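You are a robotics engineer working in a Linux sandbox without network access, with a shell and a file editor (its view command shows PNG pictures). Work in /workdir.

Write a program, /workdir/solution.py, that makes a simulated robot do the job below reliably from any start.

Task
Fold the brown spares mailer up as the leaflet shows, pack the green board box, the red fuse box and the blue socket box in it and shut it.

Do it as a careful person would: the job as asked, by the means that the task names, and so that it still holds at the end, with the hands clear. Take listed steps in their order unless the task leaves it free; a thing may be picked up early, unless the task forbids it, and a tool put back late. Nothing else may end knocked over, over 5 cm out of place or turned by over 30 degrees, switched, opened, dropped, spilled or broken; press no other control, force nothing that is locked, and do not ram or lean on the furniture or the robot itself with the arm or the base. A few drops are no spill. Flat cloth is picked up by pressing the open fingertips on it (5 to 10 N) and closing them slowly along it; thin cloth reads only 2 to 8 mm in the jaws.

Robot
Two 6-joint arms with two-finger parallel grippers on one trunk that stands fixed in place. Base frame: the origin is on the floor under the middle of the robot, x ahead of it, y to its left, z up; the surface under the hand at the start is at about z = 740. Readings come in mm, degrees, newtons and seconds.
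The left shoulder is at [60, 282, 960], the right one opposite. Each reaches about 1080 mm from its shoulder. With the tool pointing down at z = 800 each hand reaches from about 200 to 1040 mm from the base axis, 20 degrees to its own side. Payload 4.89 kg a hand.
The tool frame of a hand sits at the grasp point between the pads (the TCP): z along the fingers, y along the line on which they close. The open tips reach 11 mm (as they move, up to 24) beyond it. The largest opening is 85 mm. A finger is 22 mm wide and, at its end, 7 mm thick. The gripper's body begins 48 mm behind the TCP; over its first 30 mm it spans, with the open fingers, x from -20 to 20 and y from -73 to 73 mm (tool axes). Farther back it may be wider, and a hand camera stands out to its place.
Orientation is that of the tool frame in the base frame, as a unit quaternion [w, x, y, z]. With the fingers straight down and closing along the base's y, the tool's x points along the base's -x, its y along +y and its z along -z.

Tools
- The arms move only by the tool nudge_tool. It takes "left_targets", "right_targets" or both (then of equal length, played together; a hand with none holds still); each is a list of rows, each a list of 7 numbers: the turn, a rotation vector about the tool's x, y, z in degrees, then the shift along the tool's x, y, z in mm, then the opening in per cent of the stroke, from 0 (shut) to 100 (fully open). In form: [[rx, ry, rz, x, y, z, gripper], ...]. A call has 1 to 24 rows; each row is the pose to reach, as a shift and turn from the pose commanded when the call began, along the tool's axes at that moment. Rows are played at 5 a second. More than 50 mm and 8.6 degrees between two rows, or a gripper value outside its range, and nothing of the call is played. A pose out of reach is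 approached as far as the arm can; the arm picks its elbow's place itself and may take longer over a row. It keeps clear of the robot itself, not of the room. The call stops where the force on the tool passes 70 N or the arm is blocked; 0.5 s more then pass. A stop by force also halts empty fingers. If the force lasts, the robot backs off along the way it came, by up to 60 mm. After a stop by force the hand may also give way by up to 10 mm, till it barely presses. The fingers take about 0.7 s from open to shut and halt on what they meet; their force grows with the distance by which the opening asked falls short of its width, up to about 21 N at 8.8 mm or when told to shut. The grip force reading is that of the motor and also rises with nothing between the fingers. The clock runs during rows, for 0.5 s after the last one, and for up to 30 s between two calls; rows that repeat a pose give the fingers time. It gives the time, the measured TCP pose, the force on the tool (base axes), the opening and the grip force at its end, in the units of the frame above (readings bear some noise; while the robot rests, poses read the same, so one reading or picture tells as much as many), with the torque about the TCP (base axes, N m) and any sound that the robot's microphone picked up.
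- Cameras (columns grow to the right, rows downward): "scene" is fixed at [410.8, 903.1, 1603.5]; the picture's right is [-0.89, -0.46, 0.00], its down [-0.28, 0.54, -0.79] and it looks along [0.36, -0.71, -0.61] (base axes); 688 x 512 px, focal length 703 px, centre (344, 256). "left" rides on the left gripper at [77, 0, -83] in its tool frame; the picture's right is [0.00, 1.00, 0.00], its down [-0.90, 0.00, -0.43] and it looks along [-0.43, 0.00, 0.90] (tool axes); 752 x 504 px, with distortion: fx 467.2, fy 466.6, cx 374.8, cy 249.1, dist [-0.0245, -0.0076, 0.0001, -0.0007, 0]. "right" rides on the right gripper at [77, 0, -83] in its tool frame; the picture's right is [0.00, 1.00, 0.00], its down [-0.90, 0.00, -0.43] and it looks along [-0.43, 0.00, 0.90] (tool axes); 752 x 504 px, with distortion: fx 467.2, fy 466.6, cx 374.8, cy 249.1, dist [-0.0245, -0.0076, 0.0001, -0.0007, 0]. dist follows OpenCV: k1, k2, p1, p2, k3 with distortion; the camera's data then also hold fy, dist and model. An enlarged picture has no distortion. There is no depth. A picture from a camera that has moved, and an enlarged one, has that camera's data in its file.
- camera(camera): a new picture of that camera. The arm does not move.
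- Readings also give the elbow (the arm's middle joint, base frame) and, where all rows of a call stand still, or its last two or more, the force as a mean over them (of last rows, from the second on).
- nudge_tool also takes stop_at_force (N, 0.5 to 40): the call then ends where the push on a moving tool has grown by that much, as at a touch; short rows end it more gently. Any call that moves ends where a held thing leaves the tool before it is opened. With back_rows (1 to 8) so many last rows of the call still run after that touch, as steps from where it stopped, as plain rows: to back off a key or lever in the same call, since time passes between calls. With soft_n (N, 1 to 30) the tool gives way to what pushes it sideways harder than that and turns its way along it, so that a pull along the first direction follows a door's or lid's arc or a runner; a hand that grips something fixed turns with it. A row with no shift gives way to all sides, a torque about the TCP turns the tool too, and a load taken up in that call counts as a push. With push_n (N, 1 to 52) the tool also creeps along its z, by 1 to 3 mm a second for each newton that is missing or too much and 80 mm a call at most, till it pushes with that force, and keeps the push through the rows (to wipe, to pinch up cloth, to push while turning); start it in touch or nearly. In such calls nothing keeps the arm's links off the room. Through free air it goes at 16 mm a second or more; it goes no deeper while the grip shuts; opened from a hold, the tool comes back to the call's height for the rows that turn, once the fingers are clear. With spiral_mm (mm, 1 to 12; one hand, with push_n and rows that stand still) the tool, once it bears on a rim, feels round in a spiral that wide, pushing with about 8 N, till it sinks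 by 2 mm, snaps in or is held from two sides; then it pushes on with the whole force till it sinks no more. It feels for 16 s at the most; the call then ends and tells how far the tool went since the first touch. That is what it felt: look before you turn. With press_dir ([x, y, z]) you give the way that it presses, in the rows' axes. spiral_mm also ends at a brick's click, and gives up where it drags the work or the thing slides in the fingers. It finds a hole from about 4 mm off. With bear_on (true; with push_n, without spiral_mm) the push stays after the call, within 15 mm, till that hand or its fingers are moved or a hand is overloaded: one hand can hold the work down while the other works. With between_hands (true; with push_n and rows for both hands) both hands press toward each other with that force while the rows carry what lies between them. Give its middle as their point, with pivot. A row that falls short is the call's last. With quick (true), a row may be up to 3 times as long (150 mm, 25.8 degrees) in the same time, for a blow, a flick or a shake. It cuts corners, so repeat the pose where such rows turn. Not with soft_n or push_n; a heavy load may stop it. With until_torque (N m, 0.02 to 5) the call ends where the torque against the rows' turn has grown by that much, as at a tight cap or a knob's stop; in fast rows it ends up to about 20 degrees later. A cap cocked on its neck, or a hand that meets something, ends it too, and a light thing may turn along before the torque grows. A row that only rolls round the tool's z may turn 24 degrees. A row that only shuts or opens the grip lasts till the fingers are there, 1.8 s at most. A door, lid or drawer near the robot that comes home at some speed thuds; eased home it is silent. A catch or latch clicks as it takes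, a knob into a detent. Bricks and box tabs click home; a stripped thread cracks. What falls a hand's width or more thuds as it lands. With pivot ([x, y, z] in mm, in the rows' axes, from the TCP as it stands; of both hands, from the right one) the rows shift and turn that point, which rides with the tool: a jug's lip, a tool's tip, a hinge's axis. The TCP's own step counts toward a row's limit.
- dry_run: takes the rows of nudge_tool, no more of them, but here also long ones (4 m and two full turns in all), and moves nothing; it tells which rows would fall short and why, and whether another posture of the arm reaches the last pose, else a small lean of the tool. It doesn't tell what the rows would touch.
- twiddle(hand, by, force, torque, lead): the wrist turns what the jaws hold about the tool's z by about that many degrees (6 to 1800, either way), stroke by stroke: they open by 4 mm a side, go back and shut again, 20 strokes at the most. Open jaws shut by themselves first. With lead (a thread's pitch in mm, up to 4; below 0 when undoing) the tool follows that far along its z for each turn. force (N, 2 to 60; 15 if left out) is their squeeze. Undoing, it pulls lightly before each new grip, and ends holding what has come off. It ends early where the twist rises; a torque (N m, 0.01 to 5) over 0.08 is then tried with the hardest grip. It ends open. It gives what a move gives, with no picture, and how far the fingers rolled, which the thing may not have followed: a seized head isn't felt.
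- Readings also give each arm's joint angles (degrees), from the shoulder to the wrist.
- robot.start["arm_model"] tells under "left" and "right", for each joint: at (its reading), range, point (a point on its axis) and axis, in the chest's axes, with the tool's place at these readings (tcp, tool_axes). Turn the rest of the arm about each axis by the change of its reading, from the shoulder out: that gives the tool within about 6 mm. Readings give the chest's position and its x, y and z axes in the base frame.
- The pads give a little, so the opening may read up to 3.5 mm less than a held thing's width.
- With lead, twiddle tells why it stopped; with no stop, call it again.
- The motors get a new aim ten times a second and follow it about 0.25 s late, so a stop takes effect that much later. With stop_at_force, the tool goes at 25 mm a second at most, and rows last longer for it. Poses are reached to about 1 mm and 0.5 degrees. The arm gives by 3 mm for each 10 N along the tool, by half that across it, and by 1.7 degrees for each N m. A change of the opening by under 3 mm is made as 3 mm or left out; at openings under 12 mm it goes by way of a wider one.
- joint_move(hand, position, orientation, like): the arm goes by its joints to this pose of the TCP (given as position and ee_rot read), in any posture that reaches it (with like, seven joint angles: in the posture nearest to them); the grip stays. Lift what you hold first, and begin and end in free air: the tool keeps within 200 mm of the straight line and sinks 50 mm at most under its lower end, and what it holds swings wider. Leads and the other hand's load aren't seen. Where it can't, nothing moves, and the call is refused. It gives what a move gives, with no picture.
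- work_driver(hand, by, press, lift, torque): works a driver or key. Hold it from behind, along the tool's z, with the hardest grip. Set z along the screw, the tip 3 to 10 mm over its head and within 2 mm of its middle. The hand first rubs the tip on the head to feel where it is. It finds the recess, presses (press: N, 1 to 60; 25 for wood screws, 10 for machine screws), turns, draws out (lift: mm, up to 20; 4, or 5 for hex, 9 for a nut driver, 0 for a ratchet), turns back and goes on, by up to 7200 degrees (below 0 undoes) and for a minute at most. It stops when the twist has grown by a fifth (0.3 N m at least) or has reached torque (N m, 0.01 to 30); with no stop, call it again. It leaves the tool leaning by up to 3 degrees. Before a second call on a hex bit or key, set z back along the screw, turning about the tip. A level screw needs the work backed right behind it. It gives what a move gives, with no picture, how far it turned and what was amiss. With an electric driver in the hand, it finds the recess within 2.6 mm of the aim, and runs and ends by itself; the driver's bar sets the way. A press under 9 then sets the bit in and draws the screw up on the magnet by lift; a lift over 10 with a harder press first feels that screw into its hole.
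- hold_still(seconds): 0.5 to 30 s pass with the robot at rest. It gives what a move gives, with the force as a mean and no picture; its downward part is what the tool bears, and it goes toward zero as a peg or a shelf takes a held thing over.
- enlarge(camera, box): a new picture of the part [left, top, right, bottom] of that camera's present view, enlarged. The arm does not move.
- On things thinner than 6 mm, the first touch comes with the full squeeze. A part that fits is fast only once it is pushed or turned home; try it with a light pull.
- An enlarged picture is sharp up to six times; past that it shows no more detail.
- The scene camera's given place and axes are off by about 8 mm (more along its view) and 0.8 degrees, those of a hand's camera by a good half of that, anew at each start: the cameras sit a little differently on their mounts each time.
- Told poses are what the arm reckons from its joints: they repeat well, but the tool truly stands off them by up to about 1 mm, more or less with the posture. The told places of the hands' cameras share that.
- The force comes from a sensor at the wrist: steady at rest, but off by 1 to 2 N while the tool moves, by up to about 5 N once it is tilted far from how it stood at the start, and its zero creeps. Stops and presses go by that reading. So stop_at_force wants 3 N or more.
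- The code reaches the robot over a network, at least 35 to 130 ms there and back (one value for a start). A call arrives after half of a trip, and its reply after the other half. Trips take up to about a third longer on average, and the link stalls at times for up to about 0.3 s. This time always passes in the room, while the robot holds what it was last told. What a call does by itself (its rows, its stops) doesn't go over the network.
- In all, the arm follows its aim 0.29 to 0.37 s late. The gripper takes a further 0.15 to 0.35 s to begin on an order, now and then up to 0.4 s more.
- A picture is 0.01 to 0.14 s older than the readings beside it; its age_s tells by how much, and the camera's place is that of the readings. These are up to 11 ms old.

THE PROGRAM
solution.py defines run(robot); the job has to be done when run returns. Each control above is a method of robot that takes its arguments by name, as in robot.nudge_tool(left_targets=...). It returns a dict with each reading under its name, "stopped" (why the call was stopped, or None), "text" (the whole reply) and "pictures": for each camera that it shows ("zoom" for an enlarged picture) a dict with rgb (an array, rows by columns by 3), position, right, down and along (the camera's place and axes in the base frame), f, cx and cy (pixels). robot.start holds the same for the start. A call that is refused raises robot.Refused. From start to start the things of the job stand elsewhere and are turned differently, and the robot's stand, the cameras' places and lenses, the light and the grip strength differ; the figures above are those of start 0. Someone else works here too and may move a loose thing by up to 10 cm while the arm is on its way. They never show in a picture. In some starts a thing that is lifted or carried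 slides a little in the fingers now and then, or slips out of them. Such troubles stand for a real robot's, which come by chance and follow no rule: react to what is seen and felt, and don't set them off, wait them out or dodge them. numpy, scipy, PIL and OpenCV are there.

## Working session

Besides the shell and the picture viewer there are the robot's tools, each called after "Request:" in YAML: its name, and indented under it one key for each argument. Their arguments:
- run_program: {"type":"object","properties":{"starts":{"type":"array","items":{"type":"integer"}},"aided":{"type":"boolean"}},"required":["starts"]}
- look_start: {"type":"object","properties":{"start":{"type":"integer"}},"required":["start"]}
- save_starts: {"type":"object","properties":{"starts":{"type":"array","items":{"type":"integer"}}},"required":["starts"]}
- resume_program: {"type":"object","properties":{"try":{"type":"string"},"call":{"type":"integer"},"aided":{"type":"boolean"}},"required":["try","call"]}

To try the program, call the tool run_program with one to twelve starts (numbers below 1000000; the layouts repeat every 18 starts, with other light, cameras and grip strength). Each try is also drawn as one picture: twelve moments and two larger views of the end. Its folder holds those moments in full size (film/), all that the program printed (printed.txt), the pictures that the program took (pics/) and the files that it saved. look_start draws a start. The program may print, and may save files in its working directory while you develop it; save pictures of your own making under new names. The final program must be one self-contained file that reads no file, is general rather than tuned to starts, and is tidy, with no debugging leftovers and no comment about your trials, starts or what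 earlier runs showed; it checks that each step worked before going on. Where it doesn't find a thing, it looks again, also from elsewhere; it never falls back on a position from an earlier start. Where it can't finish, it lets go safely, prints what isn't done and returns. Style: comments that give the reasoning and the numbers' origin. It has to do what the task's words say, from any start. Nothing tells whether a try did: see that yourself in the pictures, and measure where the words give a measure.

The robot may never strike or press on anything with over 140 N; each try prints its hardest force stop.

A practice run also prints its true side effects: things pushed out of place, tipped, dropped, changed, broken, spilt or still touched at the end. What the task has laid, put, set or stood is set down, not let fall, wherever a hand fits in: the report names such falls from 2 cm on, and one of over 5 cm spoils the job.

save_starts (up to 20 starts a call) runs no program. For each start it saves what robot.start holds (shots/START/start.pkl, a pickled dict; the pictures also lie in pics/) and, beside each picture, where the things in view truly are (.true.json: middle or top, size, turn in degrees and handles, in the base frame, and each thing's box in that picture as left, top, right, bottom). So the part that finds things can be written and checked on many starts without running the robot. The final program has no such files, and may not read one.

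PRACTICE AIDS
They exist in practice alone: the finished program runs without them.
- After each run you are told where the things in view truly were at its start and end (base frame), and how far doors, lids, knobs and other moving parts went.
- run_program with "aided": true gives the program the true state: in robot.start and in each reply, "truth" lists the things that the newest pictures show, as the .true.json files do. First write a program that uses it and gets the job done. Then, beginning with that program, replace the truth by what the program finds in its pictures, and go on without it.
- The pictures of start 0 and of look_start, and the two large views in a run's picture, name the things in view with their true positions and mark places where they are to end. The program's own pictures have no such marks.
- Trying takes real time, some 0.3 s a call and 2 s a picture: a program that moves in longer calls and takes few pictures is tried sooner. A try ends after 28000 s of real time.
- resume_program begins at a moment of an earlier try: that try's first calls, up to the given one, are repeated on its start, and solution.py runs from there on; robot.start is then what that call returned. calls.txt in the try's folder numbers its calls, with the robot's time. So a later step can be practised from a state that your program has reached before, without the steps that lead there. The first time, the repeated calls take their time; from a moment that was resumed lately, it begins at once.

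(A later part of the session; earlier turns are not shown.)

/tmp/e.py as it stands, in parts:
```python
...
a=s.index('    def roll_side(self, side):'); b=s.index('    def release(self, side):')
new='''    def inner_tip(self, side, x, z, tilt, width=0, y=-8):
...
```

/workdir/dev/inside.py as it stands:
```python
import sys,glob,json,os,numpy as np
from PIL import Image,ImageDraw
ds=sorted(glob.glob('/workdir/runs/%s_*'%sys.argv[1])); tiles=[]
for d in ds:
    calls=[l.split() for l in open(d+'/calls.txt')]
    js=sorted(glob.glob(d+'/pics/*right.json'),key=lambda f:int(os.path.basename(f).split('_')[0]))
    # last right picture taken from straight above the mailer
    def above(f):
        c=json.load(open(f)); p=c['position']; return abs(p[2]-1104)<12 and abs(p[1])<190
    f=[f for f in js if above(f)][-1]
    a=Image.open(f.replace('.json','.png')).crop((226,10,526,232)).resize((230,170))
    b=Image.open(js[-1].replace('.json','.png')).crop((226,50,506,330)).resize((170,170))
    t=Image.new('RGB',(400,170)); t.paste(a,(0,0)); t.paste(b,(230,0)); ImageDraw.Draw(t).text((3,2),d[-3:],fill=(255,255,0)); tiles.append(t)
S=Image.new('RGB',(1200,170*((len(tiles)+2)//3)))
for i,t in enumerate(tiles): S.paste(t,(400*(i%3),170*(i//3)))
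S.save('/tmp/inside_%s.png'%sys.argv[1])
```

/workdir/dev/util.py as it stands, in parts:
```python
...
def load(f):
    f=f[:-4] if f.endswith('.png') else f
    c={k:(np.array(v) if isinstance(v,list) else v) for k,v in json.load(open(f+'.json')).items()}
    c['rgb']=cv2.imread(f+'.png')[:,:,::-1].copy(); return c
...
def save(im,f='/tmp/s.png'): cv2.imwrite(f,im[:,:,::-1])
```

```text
truly, at the end (base frame, mm): brown spares mailer middle [650.0, 56.0, 741.0], turned -91.0 degrees; brown spares mailer right wall top middle [649.0, -34.0, 803.0], turned to 81.6 degrees (shut 90.0, open 0.0); brown spares mailer left wall top middle [651.0, 146.0, 803.0], turned to 81.8 degrees (shut 90.0, open 0.0); brown spares mailer right lid wing middle [650.0, -23.0, 778.0], turned to 97.1 degrees (shut 90.0, open 0.0); brown spares mailer left lid wing middle [652.0, 135.0, 778.0], turned to 98.1 degrees (shut 90.0, open 0.0); brown spares mailer right outer wall middle [649.0, -37.0, 772.0], turned to 89.6 degrees (shut 90.0, open 0.0); brown spares mailer left outer wall middle [651.0, 150.0, 772.0], turned to 89.6 degrees (shut 90.0, open 0.0); brown spares mailer right inner wall middle [649.0, -30.0, 774.0], turned to 97.7 degrees (shut 90.0, open 0.0); brown spares mailer left inner wall middle [651.0, 142.0, 773.0], turned to 97.5 degrees (shut 90.0, open 0.0); brown spares mailer lid middle [650.0, 56.0, 800.0], turned to 91.3 degrees (shut 90.0, open 0.0); brown spares mailer back wall middle [703.0, 56.0, 772.0], turned to 91.2 degrees (shut 90.0, open 0.0); brown spares mailer front wall middle [595.0, 57.0, 772.0], turned to 89.2 degrees (shut 90.0, open 0.0); brown spares mailer tuck flap middle [598.0, 57.0, 771.0], turned to 88.2 degrees (shut 90.0, open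 0.0)
truly, parts that move: brown spares mailer right lid wing turns from 90 (shut) to 0 (open) degrees: 0 at the start, 0 to 163.2 on the way, 97.1 at the end; brown spares mailer lid turns from 90 (shut) to 0 (open) degrees: -0 at the start, -0.2 to 91.3 on the way, 91.3 at the end; brown spares mailer tuck flap turns from 90 (shut) to 0 (open) degrees: -0 at the start, -0.2 to 115.9 on the way, 88.2 at the end; brown spares mailer right back ear turns from 90 (shut) to 0 (open) degrees: 0 at the start, -1.3 to 142.2 on the way, 89.5 at the end; brown spares mailer back wall turns from 90 (shut) to 0 (open) degrees: -0 at the start, -0.4 to 91.3 on the way, 91.2 at the end; brown spares mailer right outer wall turns from 90 (shut) to 0 (open) degrees: -0 at the start, -0.1 to 90.4 on the way, 89.6 at the end; brown spares mailer right wall top turns from 90 (shut) to 0 (open) degrees: 0 at the start, -0.2 to 99.7 on the way, 81.6 at the end; brown spares mailer left lid wing turns from 90 (shut) to 0 (open) degrees: 0 at the start, 0 to 164.6 on the way, 98.1 at the end
The mailer is folded, packed and shut.

start 48214: the program ran to its end; ended at 659 s after 289 calls; force stops 0; side effects: none; picture: runs/082_start48214/film.png
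truly, at the start (base frame, mm): brown spares mailer middle [762.0, -92.0, 741.0], turned -98.0 degrees; green board box middle [920.0, 238.0, 748.0], turned 76.0 degrees; brown spares mailer inside top [766.0, -93.0, 743.0], turned -98.0 degrees; red fuse box middle [923.0, -313.0, 748.0], turned -18.0 degrees; blue socket box middle [1046.0, -281.0, 748.0], turned -49.0 degrees; brown spares mailer right inner wall middle [735.0, -281.0, 741.0], turned to 0.0 degrees (shut 90.0, open 0.0); brown spares mailer right wall top middle [740.0, -249.0, 741.0], turned to 0.0 degrees (shut 90.0, open 0.0); brown spares mailer left front ear middle [696.0, 32.0, 741.0], turned to -0.0 degrees (shut 90.0, open 0.0); brown spares mailer right front ear middle [664.0, -193.0, 741.0], turned to -0.0 degrees (shut 90.0, open 0.0); brown spares mailer right outer wall middle [744.0, -215.0, 741.0], turned to -0.0 degrees (shut 90.0, open 0.0); brown spares mailer left inner wall middle [789.0, 97.0, 741.0], turned to 0.0 degrees (shut 90.0, open 0.0); brown spares mailer left wall top middle [784.0, 64.0, 741.0], turned to 0.0 degrees (shut 90.0, open 0.0); brown spares mailer right back ear middle [828.0, -217.0, 741.0], turned to 0.0 degrees (shut 90.0, open 0.0); brown spares mailer left outer wall middle [779.0, 31.0, 741.0], turned to -0.0 degrees (shut 90.0, open 0.0); brown spares mailer front wall middle [678.0, -80.0, 741.0], turned to 0.0 degrees (shut 90.0, open 0.0); brown spares mailer right lid wing middle [913.0, -219.0, 741.0], turned to 0.0 degrees (shut 90.0, open 0.0)
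truly, at the end (base frame, mm): brown spares mailer left wall top middle [710.0, 94.0, 803.0], turned to 81.3 degrees (shut 90.0, open 0.0); brown spares mailer right wall top middle [710.0, -87.0, 803.0], turned to 81.1 degrees (shut 90.0, open 0.0); brown spares mailer left lid wing middle [711.0, 83.0, 778.0], turned to 96.2 degrees (shut 90.0, open 0.0); brown spares mailer left outer wall middle [710.0, 97.0, 772.0], turned to 89.6 degrees (shut 90.0, open 0.0); brown spares mailer left inner wall middle [710.0, 90.0, 774.0], turned to 97.9 degrees (shut 90.0, open 0.0); brown spares mailer right lid wing middle [711.0, -76.0, 778.0], turned to 96.2 degrees (shut 90.0, open 0.0); brown spares mailer right outer wall middle [710.0, -90.0, 772.0], turned to 89.6 degrees (shut 90.0, open 0.0); brown spares mailer right inner wall middle [710.0, -83.0, 774.0], turned to 98.2 degrees (shut 90.0, open 0.0); brown spares mailer lid middle [710.0, 3.0, 800.0], turned to 91.3 degrees (shut 90.0, open 0.0); brown spares mailer front wall middle [655.0, 3.0, 772.0], turned to 89.2 degrees (shut 90.0, open 0.0); brown spares mailer tuck flap middle [658.0, 3.0, 771.0], turned to 88.3 degrees (shut 90.0, open 0.0); brown spares mailer back wall middle [763.0, 3.0, 772.0], turned to 91.2 degrees (shut 90.0, open 0.0)
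truly, parts that move: brown spares mailer right inner wall turns from 90 (shut) to 0 (open) degrees: 0 at the start, 0 to 108.6 on the way, 98.2 at the end; brown spares mailer right wall top turns from 90 (shut) to 0 (open) degrees: 0 at the start, 0 to 99.6 on the way, 81.1 at the end; brown spares mailer left front ear turns from 90 (shut) to 0 (open) degrees: -0 at the start, -2.2 to 152.3 on the way, 89.5 at the end; brown spares mailer right front ear turns from 90 (shut) to 0 (open) degrees: -0 at the start, -2.2 to 150.2 on the way, 89.5 at the end; brown spares mailer right outer wall turns from 90 (shut) to 0 (open) degrees: -0 at the start, -0 to 90.4 on the way, 89.6 at the end; brown spares mailer left inner wall turns from 90 (shut) to 0 (open) degrees: 0 at the start, 0 to 109.1 on the way, 97.9 at the end; brown spares mailer left wall top turns from 90 (shut) to 0 (open) degrees: 0 at the start, -0.6 to 98.1 on the way, 81.3 at the end; brown spares mailer right back ear turns from 90 (shut) to 0 (open) degrees: 0 at the start, -1.2 to 143.2 on the way, 89.5 at the end
The mailer is folded, packed and shut.

start 77771: the program ran to its end; ended at 707 s after 314 calls; force stops 0; side effects: none; picture: runs/082_start77771/film.png
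truly, at the start (base frame, mm): brown spares mailer middle [777.0, -24.0, 741.0], turned 3.0 degrees; green board box middle [1028.0, 338.0, 748.0], turned 79.0 degrees; brown spares mailer inside top [777.0, -20.0, 743.0], turned 3.0 degrees; red fuse box middle [875.0, -185.0, 748.0], turned -164.0 degrees; blue socket box middle [941.0, -357.0, 748.0], turned -41.0 degrees; brown spares mailer left lid wing middle [664.0, 139.0, 741.0], turned to 0.0 degrees (shut 90.0, open 0.0); brown spares mailer left back ear middle [659.0, 53.0, 741.0], turned to 0.0 degrees (shut 90.0, open 0.0); brown spares mailer left front ear middle [668.0, -113.0, 741.0], turned to -0.0 degrees (shut 90.0, open 0.0); brown spares mailer tuck flap middle [765.0, 223.0, 741.0], turned to -0.0 degrees (shut 90.0, open 0.0); brown spares mailer lid middle [769.0, 144.0, 741.0], turned to -0.0 degrees (shut 90.0, open 0.0); brown spares mailer front wall middle [782.0, -108.0, 741.0], turned to 0.0 degrees (shut 90.0, open 0.0); brown spares mailer left inner wall middle [586.0, -34.0, 741.0], turned to -0.0 degrees (shut 90.0, open 0.0); brown spares mailer left wall top middle [620.0, -32.0, 741.0], turned to -0.0 degrees (shut 90.0, open 0.0); brown spares mailer back wall middle [773.0, 61.0, 741.0], turned to -0.0 degrees (shut 90.0, open 0.0); brown spares mailer left outer wall middle [653.0, -30.0, 741.0], turned to -0.0 degrees (shut 90.0, open 0.0); brown spares mailer right front ear middle [895.0, -101.0, 741.0], turned to -0.0 degrees (shut 90.0, open 0.0)
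truly, at the end (base frame, mm): brown spares mailer right wall top middle [655.0, -90.0, 803.0], turned to 81.4 degrees (shut 90.0, open 0.0); brown spares mailer left wall top middle [658.0, 90.0, 803.0], turned to 81.2 degrees (shut 90.0, open 0.0); brown spares mailer right lid wing middle [657.0, -80.0, 778.0], turned to 95.9 degrees (shut 90.0, open 0.0); brown spares mailer left lid wing middle [659.0, 79.0, 778.0], turned to 96.2 degrees (shut 90.0, open 0.0); brown spares mailer right outer wall middle [655.0, -94.0, 772.0], turned to 89.6 degrees (shut 90.0, open 0.0); brown spares mailer left outer wall middle [658.0, 93.0, 772.0], turned to 89.6 degrees (shut 90.0, open 0.0); brown spares mailer right inner wall middle [656.0, -87.0, 774.0], turned to 97.8 degrees (shut 90.0, open 0.0); brown spares mailer left inner wall middle [658.0, 86.0, 774.0], turned to 98.1 degrees (shut 90.0, open 0.0); brown spares mailer lid middle [657.0, 0.0, 800.0], turned to 91.3 degrees (shut 90.0, open 0.0); brown spares mailer front wall middle [602.0, 1.0, 772.0], turned to 89.2 degrees (shut 90.0, open 0.0); brown spares mailer tuck flap middle [605.0, 1.0, 771.0], turned to 88.3 degrees (shut 90.0, open 0.0); brown spares mailer back wall middle [710.0, -1.0, 772.0], turned to 91.2 degrees (shut 90.0, open 0.0)
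truly, parts that move: brown spares mailer left lid wing turns from 90 (shut) to 0 (open) degrees: 0 at the start, 0 to 163.8 on the way, 96.2 at the end; brown spares mailer left back ear turns from 90 (shut) to 0 (open) degrees: 0 at the start, -1.2 to 145.3 on the way, 89.5 at the end; brown spares mailer left front ear turns from 90 (shut) to 0 (open) degrees: -0 at the start, -0 to 151 on the way, 89.5 at the end; brown spares mailer tuck flap turns from 90 (shut) to 0 (open) degrees: -0 at the start, -0.2 to 118.5 on the way, 88.3 at the end; brown spares mailer lid turns from 90 (shut) to 0 (open) degrees: -0 at the start, -1.5 to 91.3 on the way, 91.3 at the end; brown spares mailer front wall turns from 90 (shut) to 0 (open) degrees: 0 at the start, -0.4 to 133.1 on the way, 89.2 at the end; brown spares mailer left inner wall turns from 90 (shut) to 0 (open) degrees: -0 at the start, -0 to 107.4 on the way, 98.1 at the end; brown spares mailer left wall top turns from 90 (shut) to 0 (open) degrees: -0 at the start, -0 to 99.1 on the way, 81.2 at the end
The mailer is folded, packed and shut.

start 123458: the program ran to its end; ended at 657 s after 288 calls; force stops 0; side effects: none; picture: runs/082_start123458/film.png
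truly, at the start (base frame, mm): brown spares mailer middle [753.0, 130.0, 741.0], turned -95.0 degrees; green board box middle [937.0, 347.0, 748.0], turned -73.0 degrees; brown spares mailer inside top [757.0, 129.0, 743.0], turned -95.0 degrees; red fuse box middle [829.0, -148.0, 748.0], turned -126.0 degrees; blue socket box middle [805.0, -242.0, 748.0], turned -31.0 degrees; brown spares mailer left front ear middle [680.0, 250.0, 741.0], turned to -0.0 degrees (shut 90.0, open 0.0); brown spares mailer right inner wall middle [735.0, -61.0, 741.0], turned to 0.0 degrees (shut 90.0, open 0.0); brown spares mailer left inner wall middle [770.0, 320.0, 741.0], turned to 0.0 degrees (shut 90.0, open 0.0); brown spares mailer left wall top middle [767.0, 287.0, 741.0], turned to 0.0 degrees (shut 90.0, open 0.0); brown spares mailer left outer wall middle [764.0, 253.0, 741.0], turned to -0.0 degrees (shut 90.0, open 0.0); brown spares mailer right wall top middle [738.0, -28.0, 741.0], turned to 0.0 degrees (shut 90.0, open 0.0); brown spares mailer front wall middle [669.0, 137.0, 741.0], turned to 0.0 degrees (shut 90.0, open 0.0); brown spares mailer right front ear middle [660.0, 24.0, 741.0], turned to -0.0 degrees (shut 90.0, open 0.0); brown spares mailer right outer wall middle [741.0, 6.0, 741.0], turned to -0.0 degrees (shut 90.0, open 0.0); brown spares mailer left back ear middle [846.0, 235.0, 741.0], turned to 0.0 degrees (shut 90.0, open 0.0); brown spares mailer right back ear middle [825.0, 9.0, 741.0], turned to 0.0 degrees (shut 90.0, open 0.0)
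truly, at the end (base frame, mm): brown spares mailer left wall top middle [657.0, 97.0, 803.0], turned to 81.6 degrees (shut 90.0, open 0.0); brown spares mailer right wall top middle [658.0, -84.0, 803.0], turned to 81.2 degrees (shut 90.0, open 0.0); brown spares mailer left lid wing middle [658.0, 86.0, 778.0], turned to 96.2 degrees (shut 90.0, open 0.0); brown spares mailer left outer wall middle [657.0, 100.0, 772.0], turned to 89.6 degrees (shut 90.0, open 0.0); brown spares mailer left inner wall middle [657.0, 93.0, 774.0], turned to 97.7 degrees (shut 90.0, open 0.0); brown spares mailer right lid wing middle [659.0, -73.0, 778.0], turned to 96.2 degrees (shut 90.0, open 0.0); brown spares mailer right outer wall middle [658.0, -87.0, 772.0], turned to 89.6 degrees (shut 90.0, open 0.0); brown spares mailer right inner wall middle [658.0, -80.0, 774.0], turned to 98.1 degrees (shut 90.0, open 0.0); brown spares mailer lid middle [658.0, 7.0, 800.0], turned to 91.3 degrees (shut 90.0, open 0.0); brown spares mailer front wall middle [603.0, 6.0, 772.0], turned to 89.2 degrees (shut 90.0, open 0.0); brown spares mailer tuck flap middle [606.0, 6.0, 771.0], turned to 88.3 degrees (shut 90.0, open 0.0); brown spares mailer back wall middle [711.0, 7.0, 772.0], turned to 91.2 degrees (shut 90.0, open 0.0)
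truly, parts that move: brown spares mailer left front ear turns from 90 (shut) to 0 (open) degrees: -0 at the start, -0 to 151 on the way, 89.5 at the end; brown spares mailer right inner wall turns from 90 (shut) to 0 (open) degrees: 0 at the start, 0 to 109.1 on the way, 98.1 at the end; brown spares mailer left inner wall turns from 90 (shut) to 0 (open) degrees: 0 at the start, 0 to 108.1 on the way, 97.7 at the end; brown spares mailer left wall top turns from 90 (shut) to 0 (open) degrees: 0 at the start, 0 to 98.7 on the way, 81.6 at the end; brown spares mailer left outer wall turns from 90 (shut) to 0 (open) degrees: -0 at the start, -0 to 90.3 on the way, 89.6 at the end; brown spares mailer right wall top turns from 90 (shut) to 0 (open) degrees: 0 at the start, -0.7 to 99.5 on the way, 81.2 at the end; brown spares mailer front wall turns from 90 (shut) to 0 (open) degrees: 0 at the start, -0.2 to 133.9 on the way, 89.2 at the end; brown spares mailer right front ear turns from 90 (shut) to 0 (open) degrees: -0 at the start, -0 to 151.4 on the way, 89.5 at the end
The mailer is folded, packed and shut.

start 250009: the program ran to its end; ended at 815 s after 362 calls; force stops 0; side effects: none; picture: runs/082_start250009/film.png
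truly, at the start (base frame, mm): brown spares mailer middle [792.0, 195.0, 741.0], turned -30.0 degrees; green board box middle [1047.0, 430.0, 748.0], turned -93.0 degrees; brown spares mailer inside top [794.0, 198.0, 743.0], turned -30.0 degrees; red fuse box middle [786.0, -29.0, 748.0], turned -153.0 degrees; blue socket box middle [988.0, -50.0, 748.0], turned -15.0 degrees; brown spares mailer left inner wall middle [627.0, 292.0, 741.0], turned to -0.0 degrees (shut 90.0, open 0.0); brown spares mailer left wall top middle [656.0, 275.0, 741.0], turned to -0.0 degrees (shut 90.0, open 0.0); brown spares mailer left back ear middle [736.0, 324.0, 741.0], turned to 0.0 degrees (shut 90.0, open 0.0); brown spares mailer left lid wing middle [787.0, 393.0, 741.0], turned to 0.0 degrees (shut 90.0, open 0.0); brown spares mailer left outer wall middle [685.0, 258.0, 741.0], turned to -0.0 degrees (shut 90.0, open 0.0); brown spares mailer left front ear middle [652.0, 181.0, 741.0], turned to -0.0 degrees (shut 90.0, open 0.0); brown spares mailer back wall middle [835.0, 268.0, 741.0], turned to -0.0 degrees (shut 90.0, open 0.0); brown spares mailer lid middle [877.0, 339.0, 741.0], turned to -0.0 degrees (shut 90.0, open 0.0); brown spares mailer right front ear middle [848.0, 66.0, 741.0], turned to -0.0 degrees (shut 90.0, open 0.0); brown spares mailer tuck flap middle [917.0, 408.0, 741.0], turned to -0.0 degrees (shut 90.0, open 0.0); brown spares mailer front wall middle [749.0, 122.0, 741.0], turned to 0.0 degrees (shut 90.0, open 0.0)
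truly, at the end (base frame, mm): brown spares mailer left wall top middle [711.0, 95.0, 803.0], turned to 82.6 degrees (shut 90.0, open 0.0); brown spares mailer right wall top middle [710.0, -86.0, 803.0], turned to 80.1 degrees (shut 90.0, open 0.0); brown spares mailer left lid wing middle [712.0, 84.0, 778.0], turned to 95.5 degrees (shut 90.0, open 0.0); brown spares mailer right lid wing middle [711.0, -75.0, 778.0], turned to 95.9 degrees (shut 90.0, open 0.0); brown spares mailer left outer wall middle [711.0, 98.0, 772.0], turned to 89.6 degrees (shut 90.0, open 0.0); brown spares mailer right outer wall middle [710.0, -89.0, 772.0], turned to 89.6 degrees (shut 90.0, open 0.0); brown spares mailer left inner wall middle [711.0, 91.0, 773.0], turned to 96.6 degrees (shut 90.0, open 0.0); brown spares mailer right inner wall middle [710.0, -82.0, 774.0], turned to 99.1 degrees (shut 90.0, open 0.0); brown spares mailer lid middle [711.0, 4.0, 800.0], turned to 91.3 degrees (shut 90.0, open 0.0); brown spares mailer front wall middle [656.0, 5.0, 772.0], turned to 89.2 degrees (shut 90.0, open 0.0); brown spares mailer tuck flap middle [659.0, 5.0, 771.0], turned to 88.3 degrees (shut 90.0, open 0.0); brown spares mailer back wall middle [764.0, 4.0, 772.0], turned to 91.2 degrees (shut 90.0, open 0.0)
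truly, parts that move: brown spares mailer left inner wall turns from 90 (shut) to 0 (open) degrees: -0 at the start, -0 to 99.1 on the way, 96.6 at the end; brown spares mailer left wall top turns from 90 (shut) to 0 (open) degrees: -0 at the start, -0 to 99.1 on the way, 82.6 at the end; brown spares mailer left back ear turns from 90 (shut) to 0 (open) degrees: 0 at the start, -1.2 to 145 on the way, 89.5 at the end; brown spares mailer left lid wing turns from 90 (shut) to 0 (open) degrees: 0 at the start, 0 to 162.5 on the way, 95.5 at the end; brown spares mailer left outer wall turns from 90 (shut) to 0 (open) degrees: -0 at the start, -0 to 90.3 on the way, 89.6 at the end; brown spares mailer left front ear turns from 90 (shut) to 0 (open) degrees: -0 at the start, -0 to 151.7 on the way, 89.5 at the end; brown spares mailer back wall turns from 90 (shut) to 0 (open) degrees: -0 at the start, -0.3 to 91.3 on the way, 91.2 at the end; brown spares mailer lid turns from 90 (shut) to 0 (open) degrees: -0 at the start, -0.6 to 91.3 on the way, 91.3 at the end
The mailer is folded, packed and shut.

start 640015: the program ran to its end; ended at 792 s after 358 calls; force stops 0; side effects: none; picture: runs/082_start640015/film.png
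truly, at the start (base frame, mm): brown spares mailer middle [792.0, 195.0, 741.0], turned -30.0 degrees; green board box middle [1047.0, 430.0, 748.0], turned -93.0 degrees; brown spares mailer inside top [794.0, 198.0, 743.0], turned -30.0 degrees; red fuse box middle [786.0, -29.0, 748.0], turned -153.0 degrees; blue socket box middle [988.0, -50.0, 748.0], turned -15.0 degrees; brown spares mailer left inner wall middle [627.0, 292.0, 741.0], turned to -0.0 degrees (shut 90.0, open 0.0); brown spares mailer left wall top middle [656.0, 275.0, 741.0], turned to -0.0 degrees (shut 90.0, open 0.0); brown spares mailer left outer wall middle [685.0, 258.0, 741.0], turned to -0.0 degrees (shut 90.0, open 0.0); brown spares mailer left front ear middle [652.0, 181.0, 741.0], turned to -0.0 degrees (shut 90.0, open 0.0); brown spares mailer left back ear middle [736.0, 324.0, 741.0], turned to 0.0 degrees (shut 90.0, open 0.0); brown spares mailer left lid wing middle [787.0, 393.0, 741.0], turned to 0.0 degrees (shut 90.0, open 0.0); brown spares mailer front wall middle [749.0, 122.0, 741.0], turned to 0.0 degrees (shut 90.0, open 0.0); brown spares mailer right front ear middle [848.0, 66.0, 741.0], turned to -0.0 degrees (shut 90.0, open 0.0); brown spares mailer back wall middle [835.0, 268.0, 741.0], turned to -0.0 degrees (shut 90.0, open 0.0); brown spares mailer lid middle [877.0, 339.0, 741.0], turned to -0.0 degrees (shut 90.0, open 0.0); brown spares mailer right outer wall middle [899.0, 132.0, 741.0], turned to -0.0 degrees (shut 90.0, open 0.0)
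truly, at the end (base frame, mm): brown spares mailer left wall top middle [706.0, 94.0, 803.0], turned to 82.0 degrees (shut 90.0, open 0.0); brown spares mailer right wall top middle [705.0, -87.0, 803.0], turned to 80.5 degrees (shut 90.0, open 0.0); brown spares mailer left lid wing middle [707.0, 83.0, 778.0], turned to 97.7 degrees (shut 90.0, open 0.0); brown spares mailer right lid wing middle [706.0, -76.0, 778.0], turned to 96.9 degrees (shut 90.0, open 0.0); brown spares mailer left outer wall middle [706.0, 97.0, 772.0], turned to 89.6 degrees (shut 90.0, open 0.0); brown spares mailer right outer wall middle [705.0, -90.0, 772.0], turned to 89.6 degrees (shut 90.0, open 0.0); brown spares mailer left inner wall middle [706.0, 90.0, 773.0], turned to 97.3 degrees (shut 90.0, open 0.0); brown spares mailer right inner wall middle [705.0, -83.0, 774.0], turned to 98.8 degrees (shut 90.0, open 0.0); brown spares mailer lid middle [706.0, 4.0, 800.0], turned to 91.3 degrees (shut 90.0, open 0.0); brown spares mailer front wall middle [651.0, 4.0, 772.0], turned to 89.2 degrees (shut 90.0, open 0.0); brown spares mailer tuck flap middle [654.0, 4.0, 771.0], turned to 88.3 degrees (shut 90.0, open 0.0); brown spares mailer back wall middle [759.0, 3.0, 772.0], turned to 91.2 degrees (shut 90.0, open 0.0)
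truly, parts that move: brown spares mailer left inner wall turns from 90 (shut) to 0 (open) degrees: -0 at the start, -0 to 109.2 on the way, 97.3 at the end; brown spares mailer left wall top turns from 90 (shut) to 0 (open) degrees: -0 at the start, -0 to 99.7 on the way, 82 at the end; brown spares mailer left outer wall turns from 90 (shut) to 0 (open) degrees: -0 at the start, -0 to 90.4 on the way, 89.6 at the end; brown spares mailer left front ear turns from 90 (shut) to 0 (open) degrees: -0 at the start, -0 to 150.4 on the way, 89.5 at the end; brown spares mailer left back ear turns from 90 (shut) to 0 (open) degrees: 0 at the start, -1.3 to 144.1 on the way, 89.5 at the end; brown spares mailer left lid wing turns from 90 (shut) to 0 (open) degrees: 0 at the start, 0 to 164.9 on the way, 97.7 at the end; brown spares mailer front wall turns from 90 (shut) to 0 (open) degrees: 0 at the start, -0.2 to 132.2 on the way, 89.2 at the end; brown spares mailer right front ear turns from 90 (shut) to 0 (open) degrees: -0 at the start, -0 to 153.7 on the way, 89.5 at the end
The mailer is folded, packed and shut.

start 901234: the program ran to its end; ended at 684 s after 300 calls; force stops 0; side effects: none; picture: runs/082_start901234/film.png
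truly, at the start (base frame, mm): brown spares mailer middle [762.0, -92.0, 741.0], turned -98.0 degrees; green board box middle [920.0, 238.0, 748.0], turned 76.0 degrees; brown spares mailer inside top [766.0, -93.0, 743.0], turned -98.0 degrees; red fuse box middle [923.0, -313.0, 748.0], turned -18.0 degrees; blue socket box middle [1046.0, -281.0, 748.0], turned -49.0 degrees; brown spares mailer right inner wall middle [735.0, -281.0, 741.0], turned to 0.0 degrees (shut 90.0, open 0.0); brown spares mailer right wall top middle [740.0, -249.0, 741.0], turned to 0.0 degrees (shut 90.0, open 0.0); brown spares mailer left front ear middle [696.0, 32.0, 741.0], turned to -0.0 degrees (shut 90.0, open 0.0); brown spares mailer right front ear middle [664.0, -193.0, 741.0], turned to -0.0 degrees (shut 90.0, open 0.0); brown spares mailer right outer wall middle [744.0, -215.0, 741.0], turned to -0.0 degrees (shut 90.0, open 0.0); brown spares mailer left inner wall middle [789.0, 97.0, 741.0], turned to 0.0 degrees (shut 90.0, open 0.0); brown spares mailer left wall top middle [784.0, 64.0, 741.0], turned to 0.0 degrees (shut 90.0, open 0.0); brown spares mailer right back ear middle [828.0, -217.0, 741.0], turned to 0.0 degrees (shut 90.0, open 0.0); brown spares mailer left outer wall middle [779.0, 31.0, 741.0], turned to -0.0 degrees (shut 90.0, open 0.0); brown spares mailer front wall middle [678.0, -80.0, 741.0], turned to 0.0 degrees (shut 90.0, open 0.0); brown spares mailer right lid wing middle [913.0, -219.0, 741.0], turned to 0.0 degrees (shut 90.0, open 0.0)
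truly, at the end (base frame, mm): brown spares mailer left wall top middle [704.0, 94.0, 803.0], turned to 81.6 degrees (shut 90.0, open 0.0); brown spares mailer right wall top middle [706.0, -86.0, 803.0], turned to 81.3 degrees (shut 90.0, open 0.0); brown spares mailer left lid wing middle [705.0, 83.0, 778.0], turned to 97.5 degrees (shut 90.0, open 0.0); brown spares mailer left outer wall middle [704.0, 97.0, 772.0], turned to 89.6 degrees (shut 90.0, open 0.0); brown spares mailer left inner wall middle [704.0, 90.0, 774.0], turned to 97.6 degrees (shut 90.0, open 0.0); brown spares mailer right lid wing middle [707.0, -75.0, 778.0], turned to 97.9 degrees (shut 90.0, open 0.0); brown spares mailer right outer wall middle [706.0, -90.0, 772.0], turned to 89.6 degrees (shut 90.0, open 0.0); brown spares mailer right inner wall middle [706.0, -82.0, 774.0], turned to 98.0 degrees (shut 90.0, open 0.0); brown spares mailer lid middle [705.0, 4.0, 800.0], turned to 91.3 degrees (shut 90.0, open 0.0); brown spares mailer front wall middle [651.0, 3.0, 772.0], turned to 89.2 degrees (shut 90.0, open 0.0); brown spares mailer tuck flap middle [654.0, 3.0, 771.0], turned to 88.3 degrees (shut 90.0, open 0.0); brown spares mailer back wall middle [758.0, 5.0, 772.0], turned to 91.2 degrees (shut 90.0, open 0.0)
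truly, parts that move: brown spares mailer right inner wall turns from 90 (shut) to 0 (open) degrees: 0 at the start, -0.1 to 109.2 on the way, 98 at the end; brown spares mailer right wall top turns from 90 (shut) to 0 (open) degrees: 0 at the start, -0.1 to 99.6 on the way, 81.3 at the end; brown spares mailer left front ear turns from 90 (shut) to 0 (open) degrees: -0 at the start, -0 to 149.5 on the way, 89.5 at the end; brown spares mailer right front ear turns from 90 (shut) to 0 (open) degrees: -0 at the start, -0 to 152.3 on the way, 89.5 at the end; brown spares mailer right outer wall turns from 90 (shut) to 0 (open) degrees: -0 at the start, -0 to 90.4 on the way, 89.6 at the end; brown spares mailer left inner wall turns from 90 (shut) to 0 (open) degrees: 0 at the start, 0 to 107.3 on the way, 97.6 at the end; brown spares mailer left wall top turns from 90 (shut) to 0 (open) degrees: 0 at the start, -0.4 to 99.6 on the way, 81.6 at the end; brown spares mailer right back ear turns from 90 (shut) to 0 (open) degrees: 0 at the start, -1.2 to 140 on the way, 89.5 at the end
The mailer is folded, packed and shut.
```

```bash
cd /workdir; python3 dev/inside.py 082; sed -n 1,6p runs/082_start250009/calls.txt | cut -c1-260; echo ...; cat runs/08[12]_*/calls.txt | grep -o -i "heard[^;|]*\|stopped[^;|]*\|thud[^;|]*" | sed 's/[0-9]\+/N/g' | sort | uniq -c | sort -rn | head -20; cat runs/08[12]_*/printed.txt | sort | uniq -c; cmp solution.py dev/final_v3.py && cmp solution.py runs/082_start512/solution.py && echo same
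```

```text
1 2.3 s nudge_tool
2 2.4 s camera
3 2.5 s camera
4 7.0 s nudge_tool
5 7.1 s camera
6 7.2 s camera
...
     24 The mailer is folded, packed and shut.
same
```

View /tmp/inside_082.png

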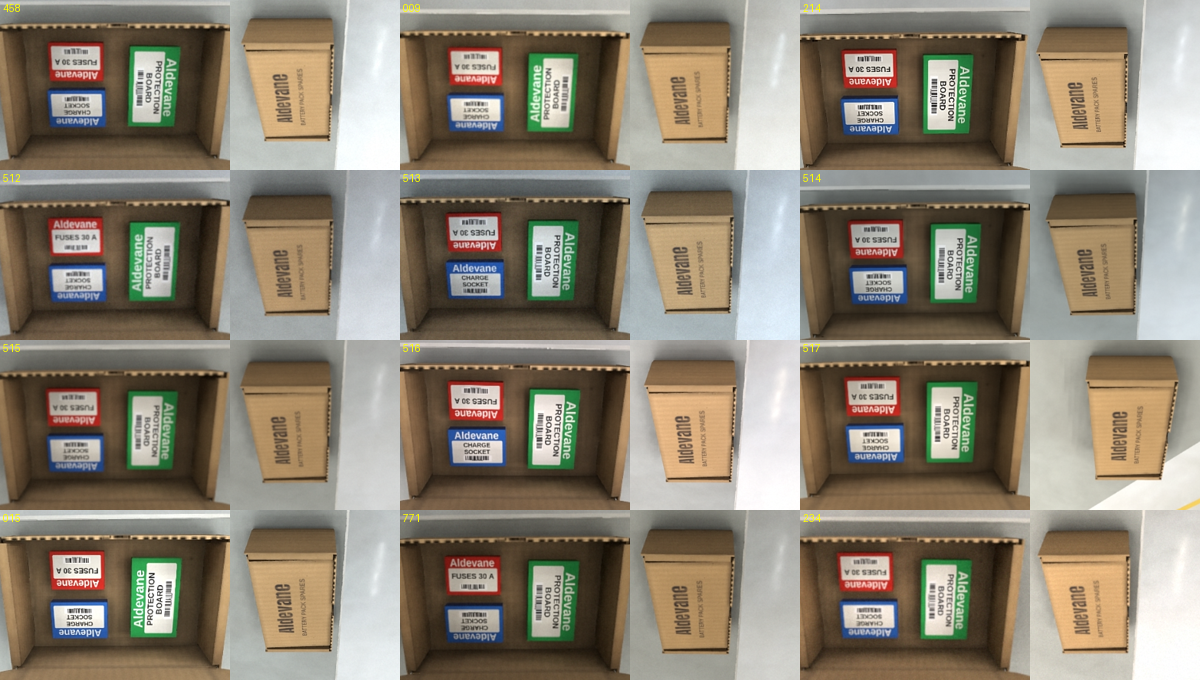

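```bash
cd /workdir; python3 - <<'E'
import glob,json,os
from PIL import Image,ImageDraw
tiles=[]
for d in sorted(glob.glob('runs/08[12]_*')):
    js=sorted(glob.glob(d+'/pics/*right.json'),key=lambda f:int(os.path.basename(f).split('_')[0]))
    ab=[f for f in js if (lambda p:abs(p[2]-1104)<12 and abs(p[1])<190)(json.load(open(f))['position'])]
    calls=[l.split() for l in open(d+'/calls.txt')]
    print(d[5:],'looks inside',len(ab),'waits',sum(c[3]=='hold_still' for c in calls))
    if len(ab)>3: tiles.append((d,ab))
if tiles:
    S=Image.new('RGB',(282*max(len(a) for _,a in tiles),189*len(tiles)))
    for j,(d,ab) in enumerate(tiles):
        for i,f in enumerate(ab): S.paste(Image.open(f.replace('.json','.png')).resize((282,189)),(282*i,189*j))
        ImageDraw.Draw(S).text((3,189*j+2),d[5:],fill=(255,0,0))
    S.save('/tmp/extra.png')
E
grep -n -i "open(\|pickle\|truth\|print(\|trial\|start [0-9]\|import " solution.py
```

```text
081_start500 looks inside 5 waits 12
081_start501 looks inside 5 waits 12
081_start502 looks inside 5 waits 12
081_start503 looks inside 4 waits 12
081_start504 looks inside 4 waits 12
081_start505 looks inside 4 waits 12
081_start506 looks inside 16 waits 12
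081_start507 looks inside 4 waits 12
081_start508 looks inside 3 waits 12
081_start509 looks inside 4 waits 12
081_start510 looks inside 4 waits 12
081_start511 looks inside 6 waits 12
082_start123458 looks inside 5 waits 12
082_start250009 looks inside 6 waits 12
082_start48214 looks inside 3 waits 12
082_start512 looks inside 5 waits 12
082_start513 looks inside 4 waits 12
082_start514 looks inside 3 waits 12
082_start515 looks inside 5 waits 12
082_start516 looks inside 5 waits 12
082_start517 looks inside 17 waits 12
082_start640015 looks inside 5 waits 12
082_start77771 looks inside 4 waits 12
082_start901234 looks inside 3 waits 12
13:import math
14:import re
15:from collections import namedtuple
16:from contextlib import suppress
17:from functools import partial
19:import cv2
20:import numpy as np
21:from scipy.optimize import least_squares
22:from scipy.spatial.transform import Rotation
326:                trial = cost(values + change)
327:                if trial < lowest:
328:                    values, lowest, improved = values + change, trial, True
1508:            print(f"Stopped: {trouble}.  Not done:", ", ".join(name for name, _ in steps[i:]))
1510:    print("The mailer is folded, packed and shut.")
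```

```bash
cd /workdir; python3 - <<'E'
import glob,json,os,numpy as np
from PIL import Image,ImageDraw
tiles=[]
def above(f):
    c=json.load(open(f)); p=c['position']; a=c['along']
    return abs(p[2]-1104)<12 and abs(p[1])<190 and a[2]<-0.88 and a[0]>0.25
for d in sorted(glob.glob('runs/08[12]_*')):
    js=sorted(glob.glob(d+'/pics/*right.json'),key=lambda f:int(os.path.basename(f).split('_')[0]))
    ab=[f for f in js if above(f)]
    print(d[5:],len(ab),end='; ')
    if len(ab)!=3: tiles.append((d,ab))
if tiles:
    S=Image.new('RGB',(282*max(len(a) for _,a in tiles),189*len(tiles)))
    for j,(d,ab) in enumerate(tiles):
        for i,f in enumerate(ab): S.paste(Image.open(f.replace('.json','.png')).resize((282,189)),(282*i,189*j))
        ImageDraw.Draw(S).text((3,189*j+2),d[5:],fill=(255,0,0))
    S.save('/tmp/extra.png'); print(S.size)
E
```

```text
081_start500 3; 081_start501 4; 081_start502 3; 081_start503 3; 081_start504 3; 081_start505 3; 081_start506 3; 081_start507 3; 081_start508 3; 081_start509 3; 081_start510 3; 081_start511 4; 082_start123458 3; 082_start250009 4; 082_start48214 3; 082_start512 4; 082_start513 3; 082_start514 3; 082_start515 4; 082_start516 3; 082_start517 3; 082_start640015 3; 082_start77771 3; 082_start901234 3; (1128, 945)
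```

View /tmp/extra.png

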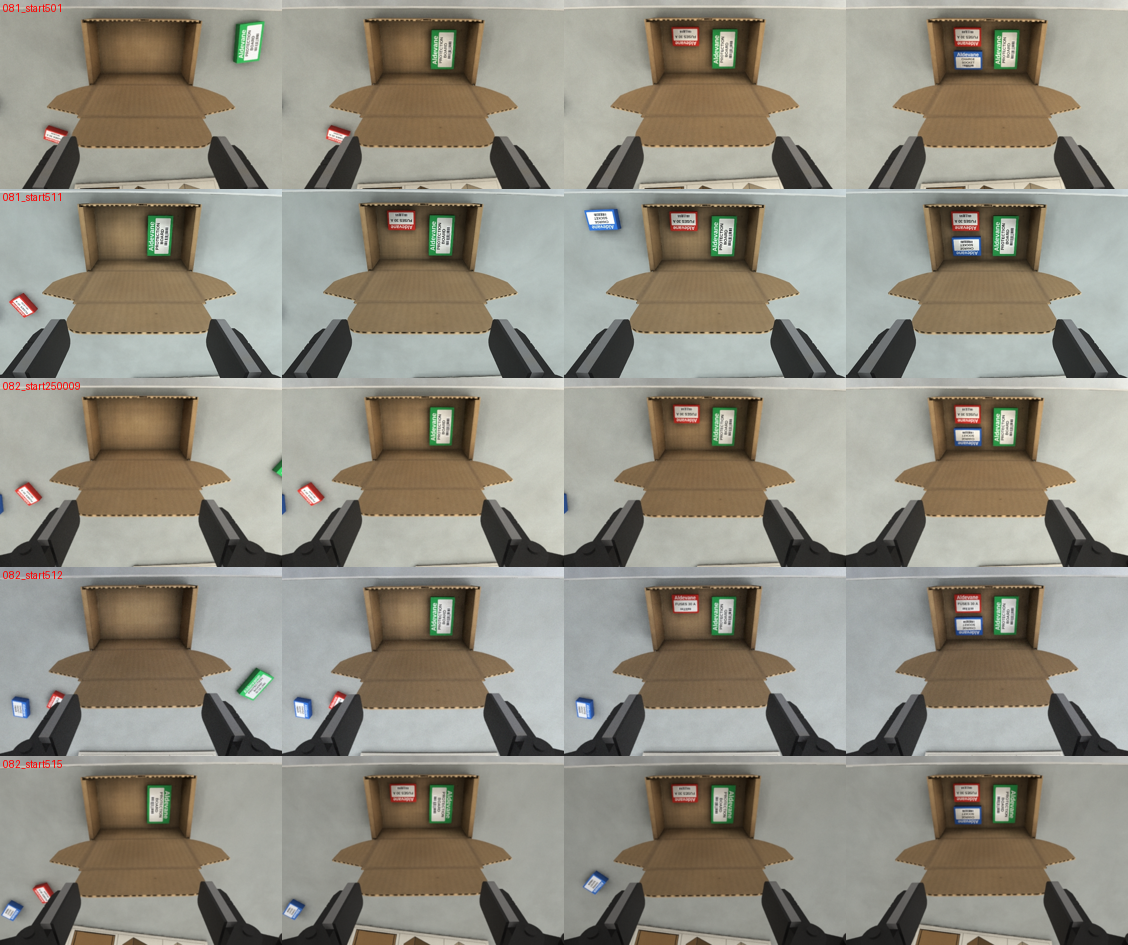

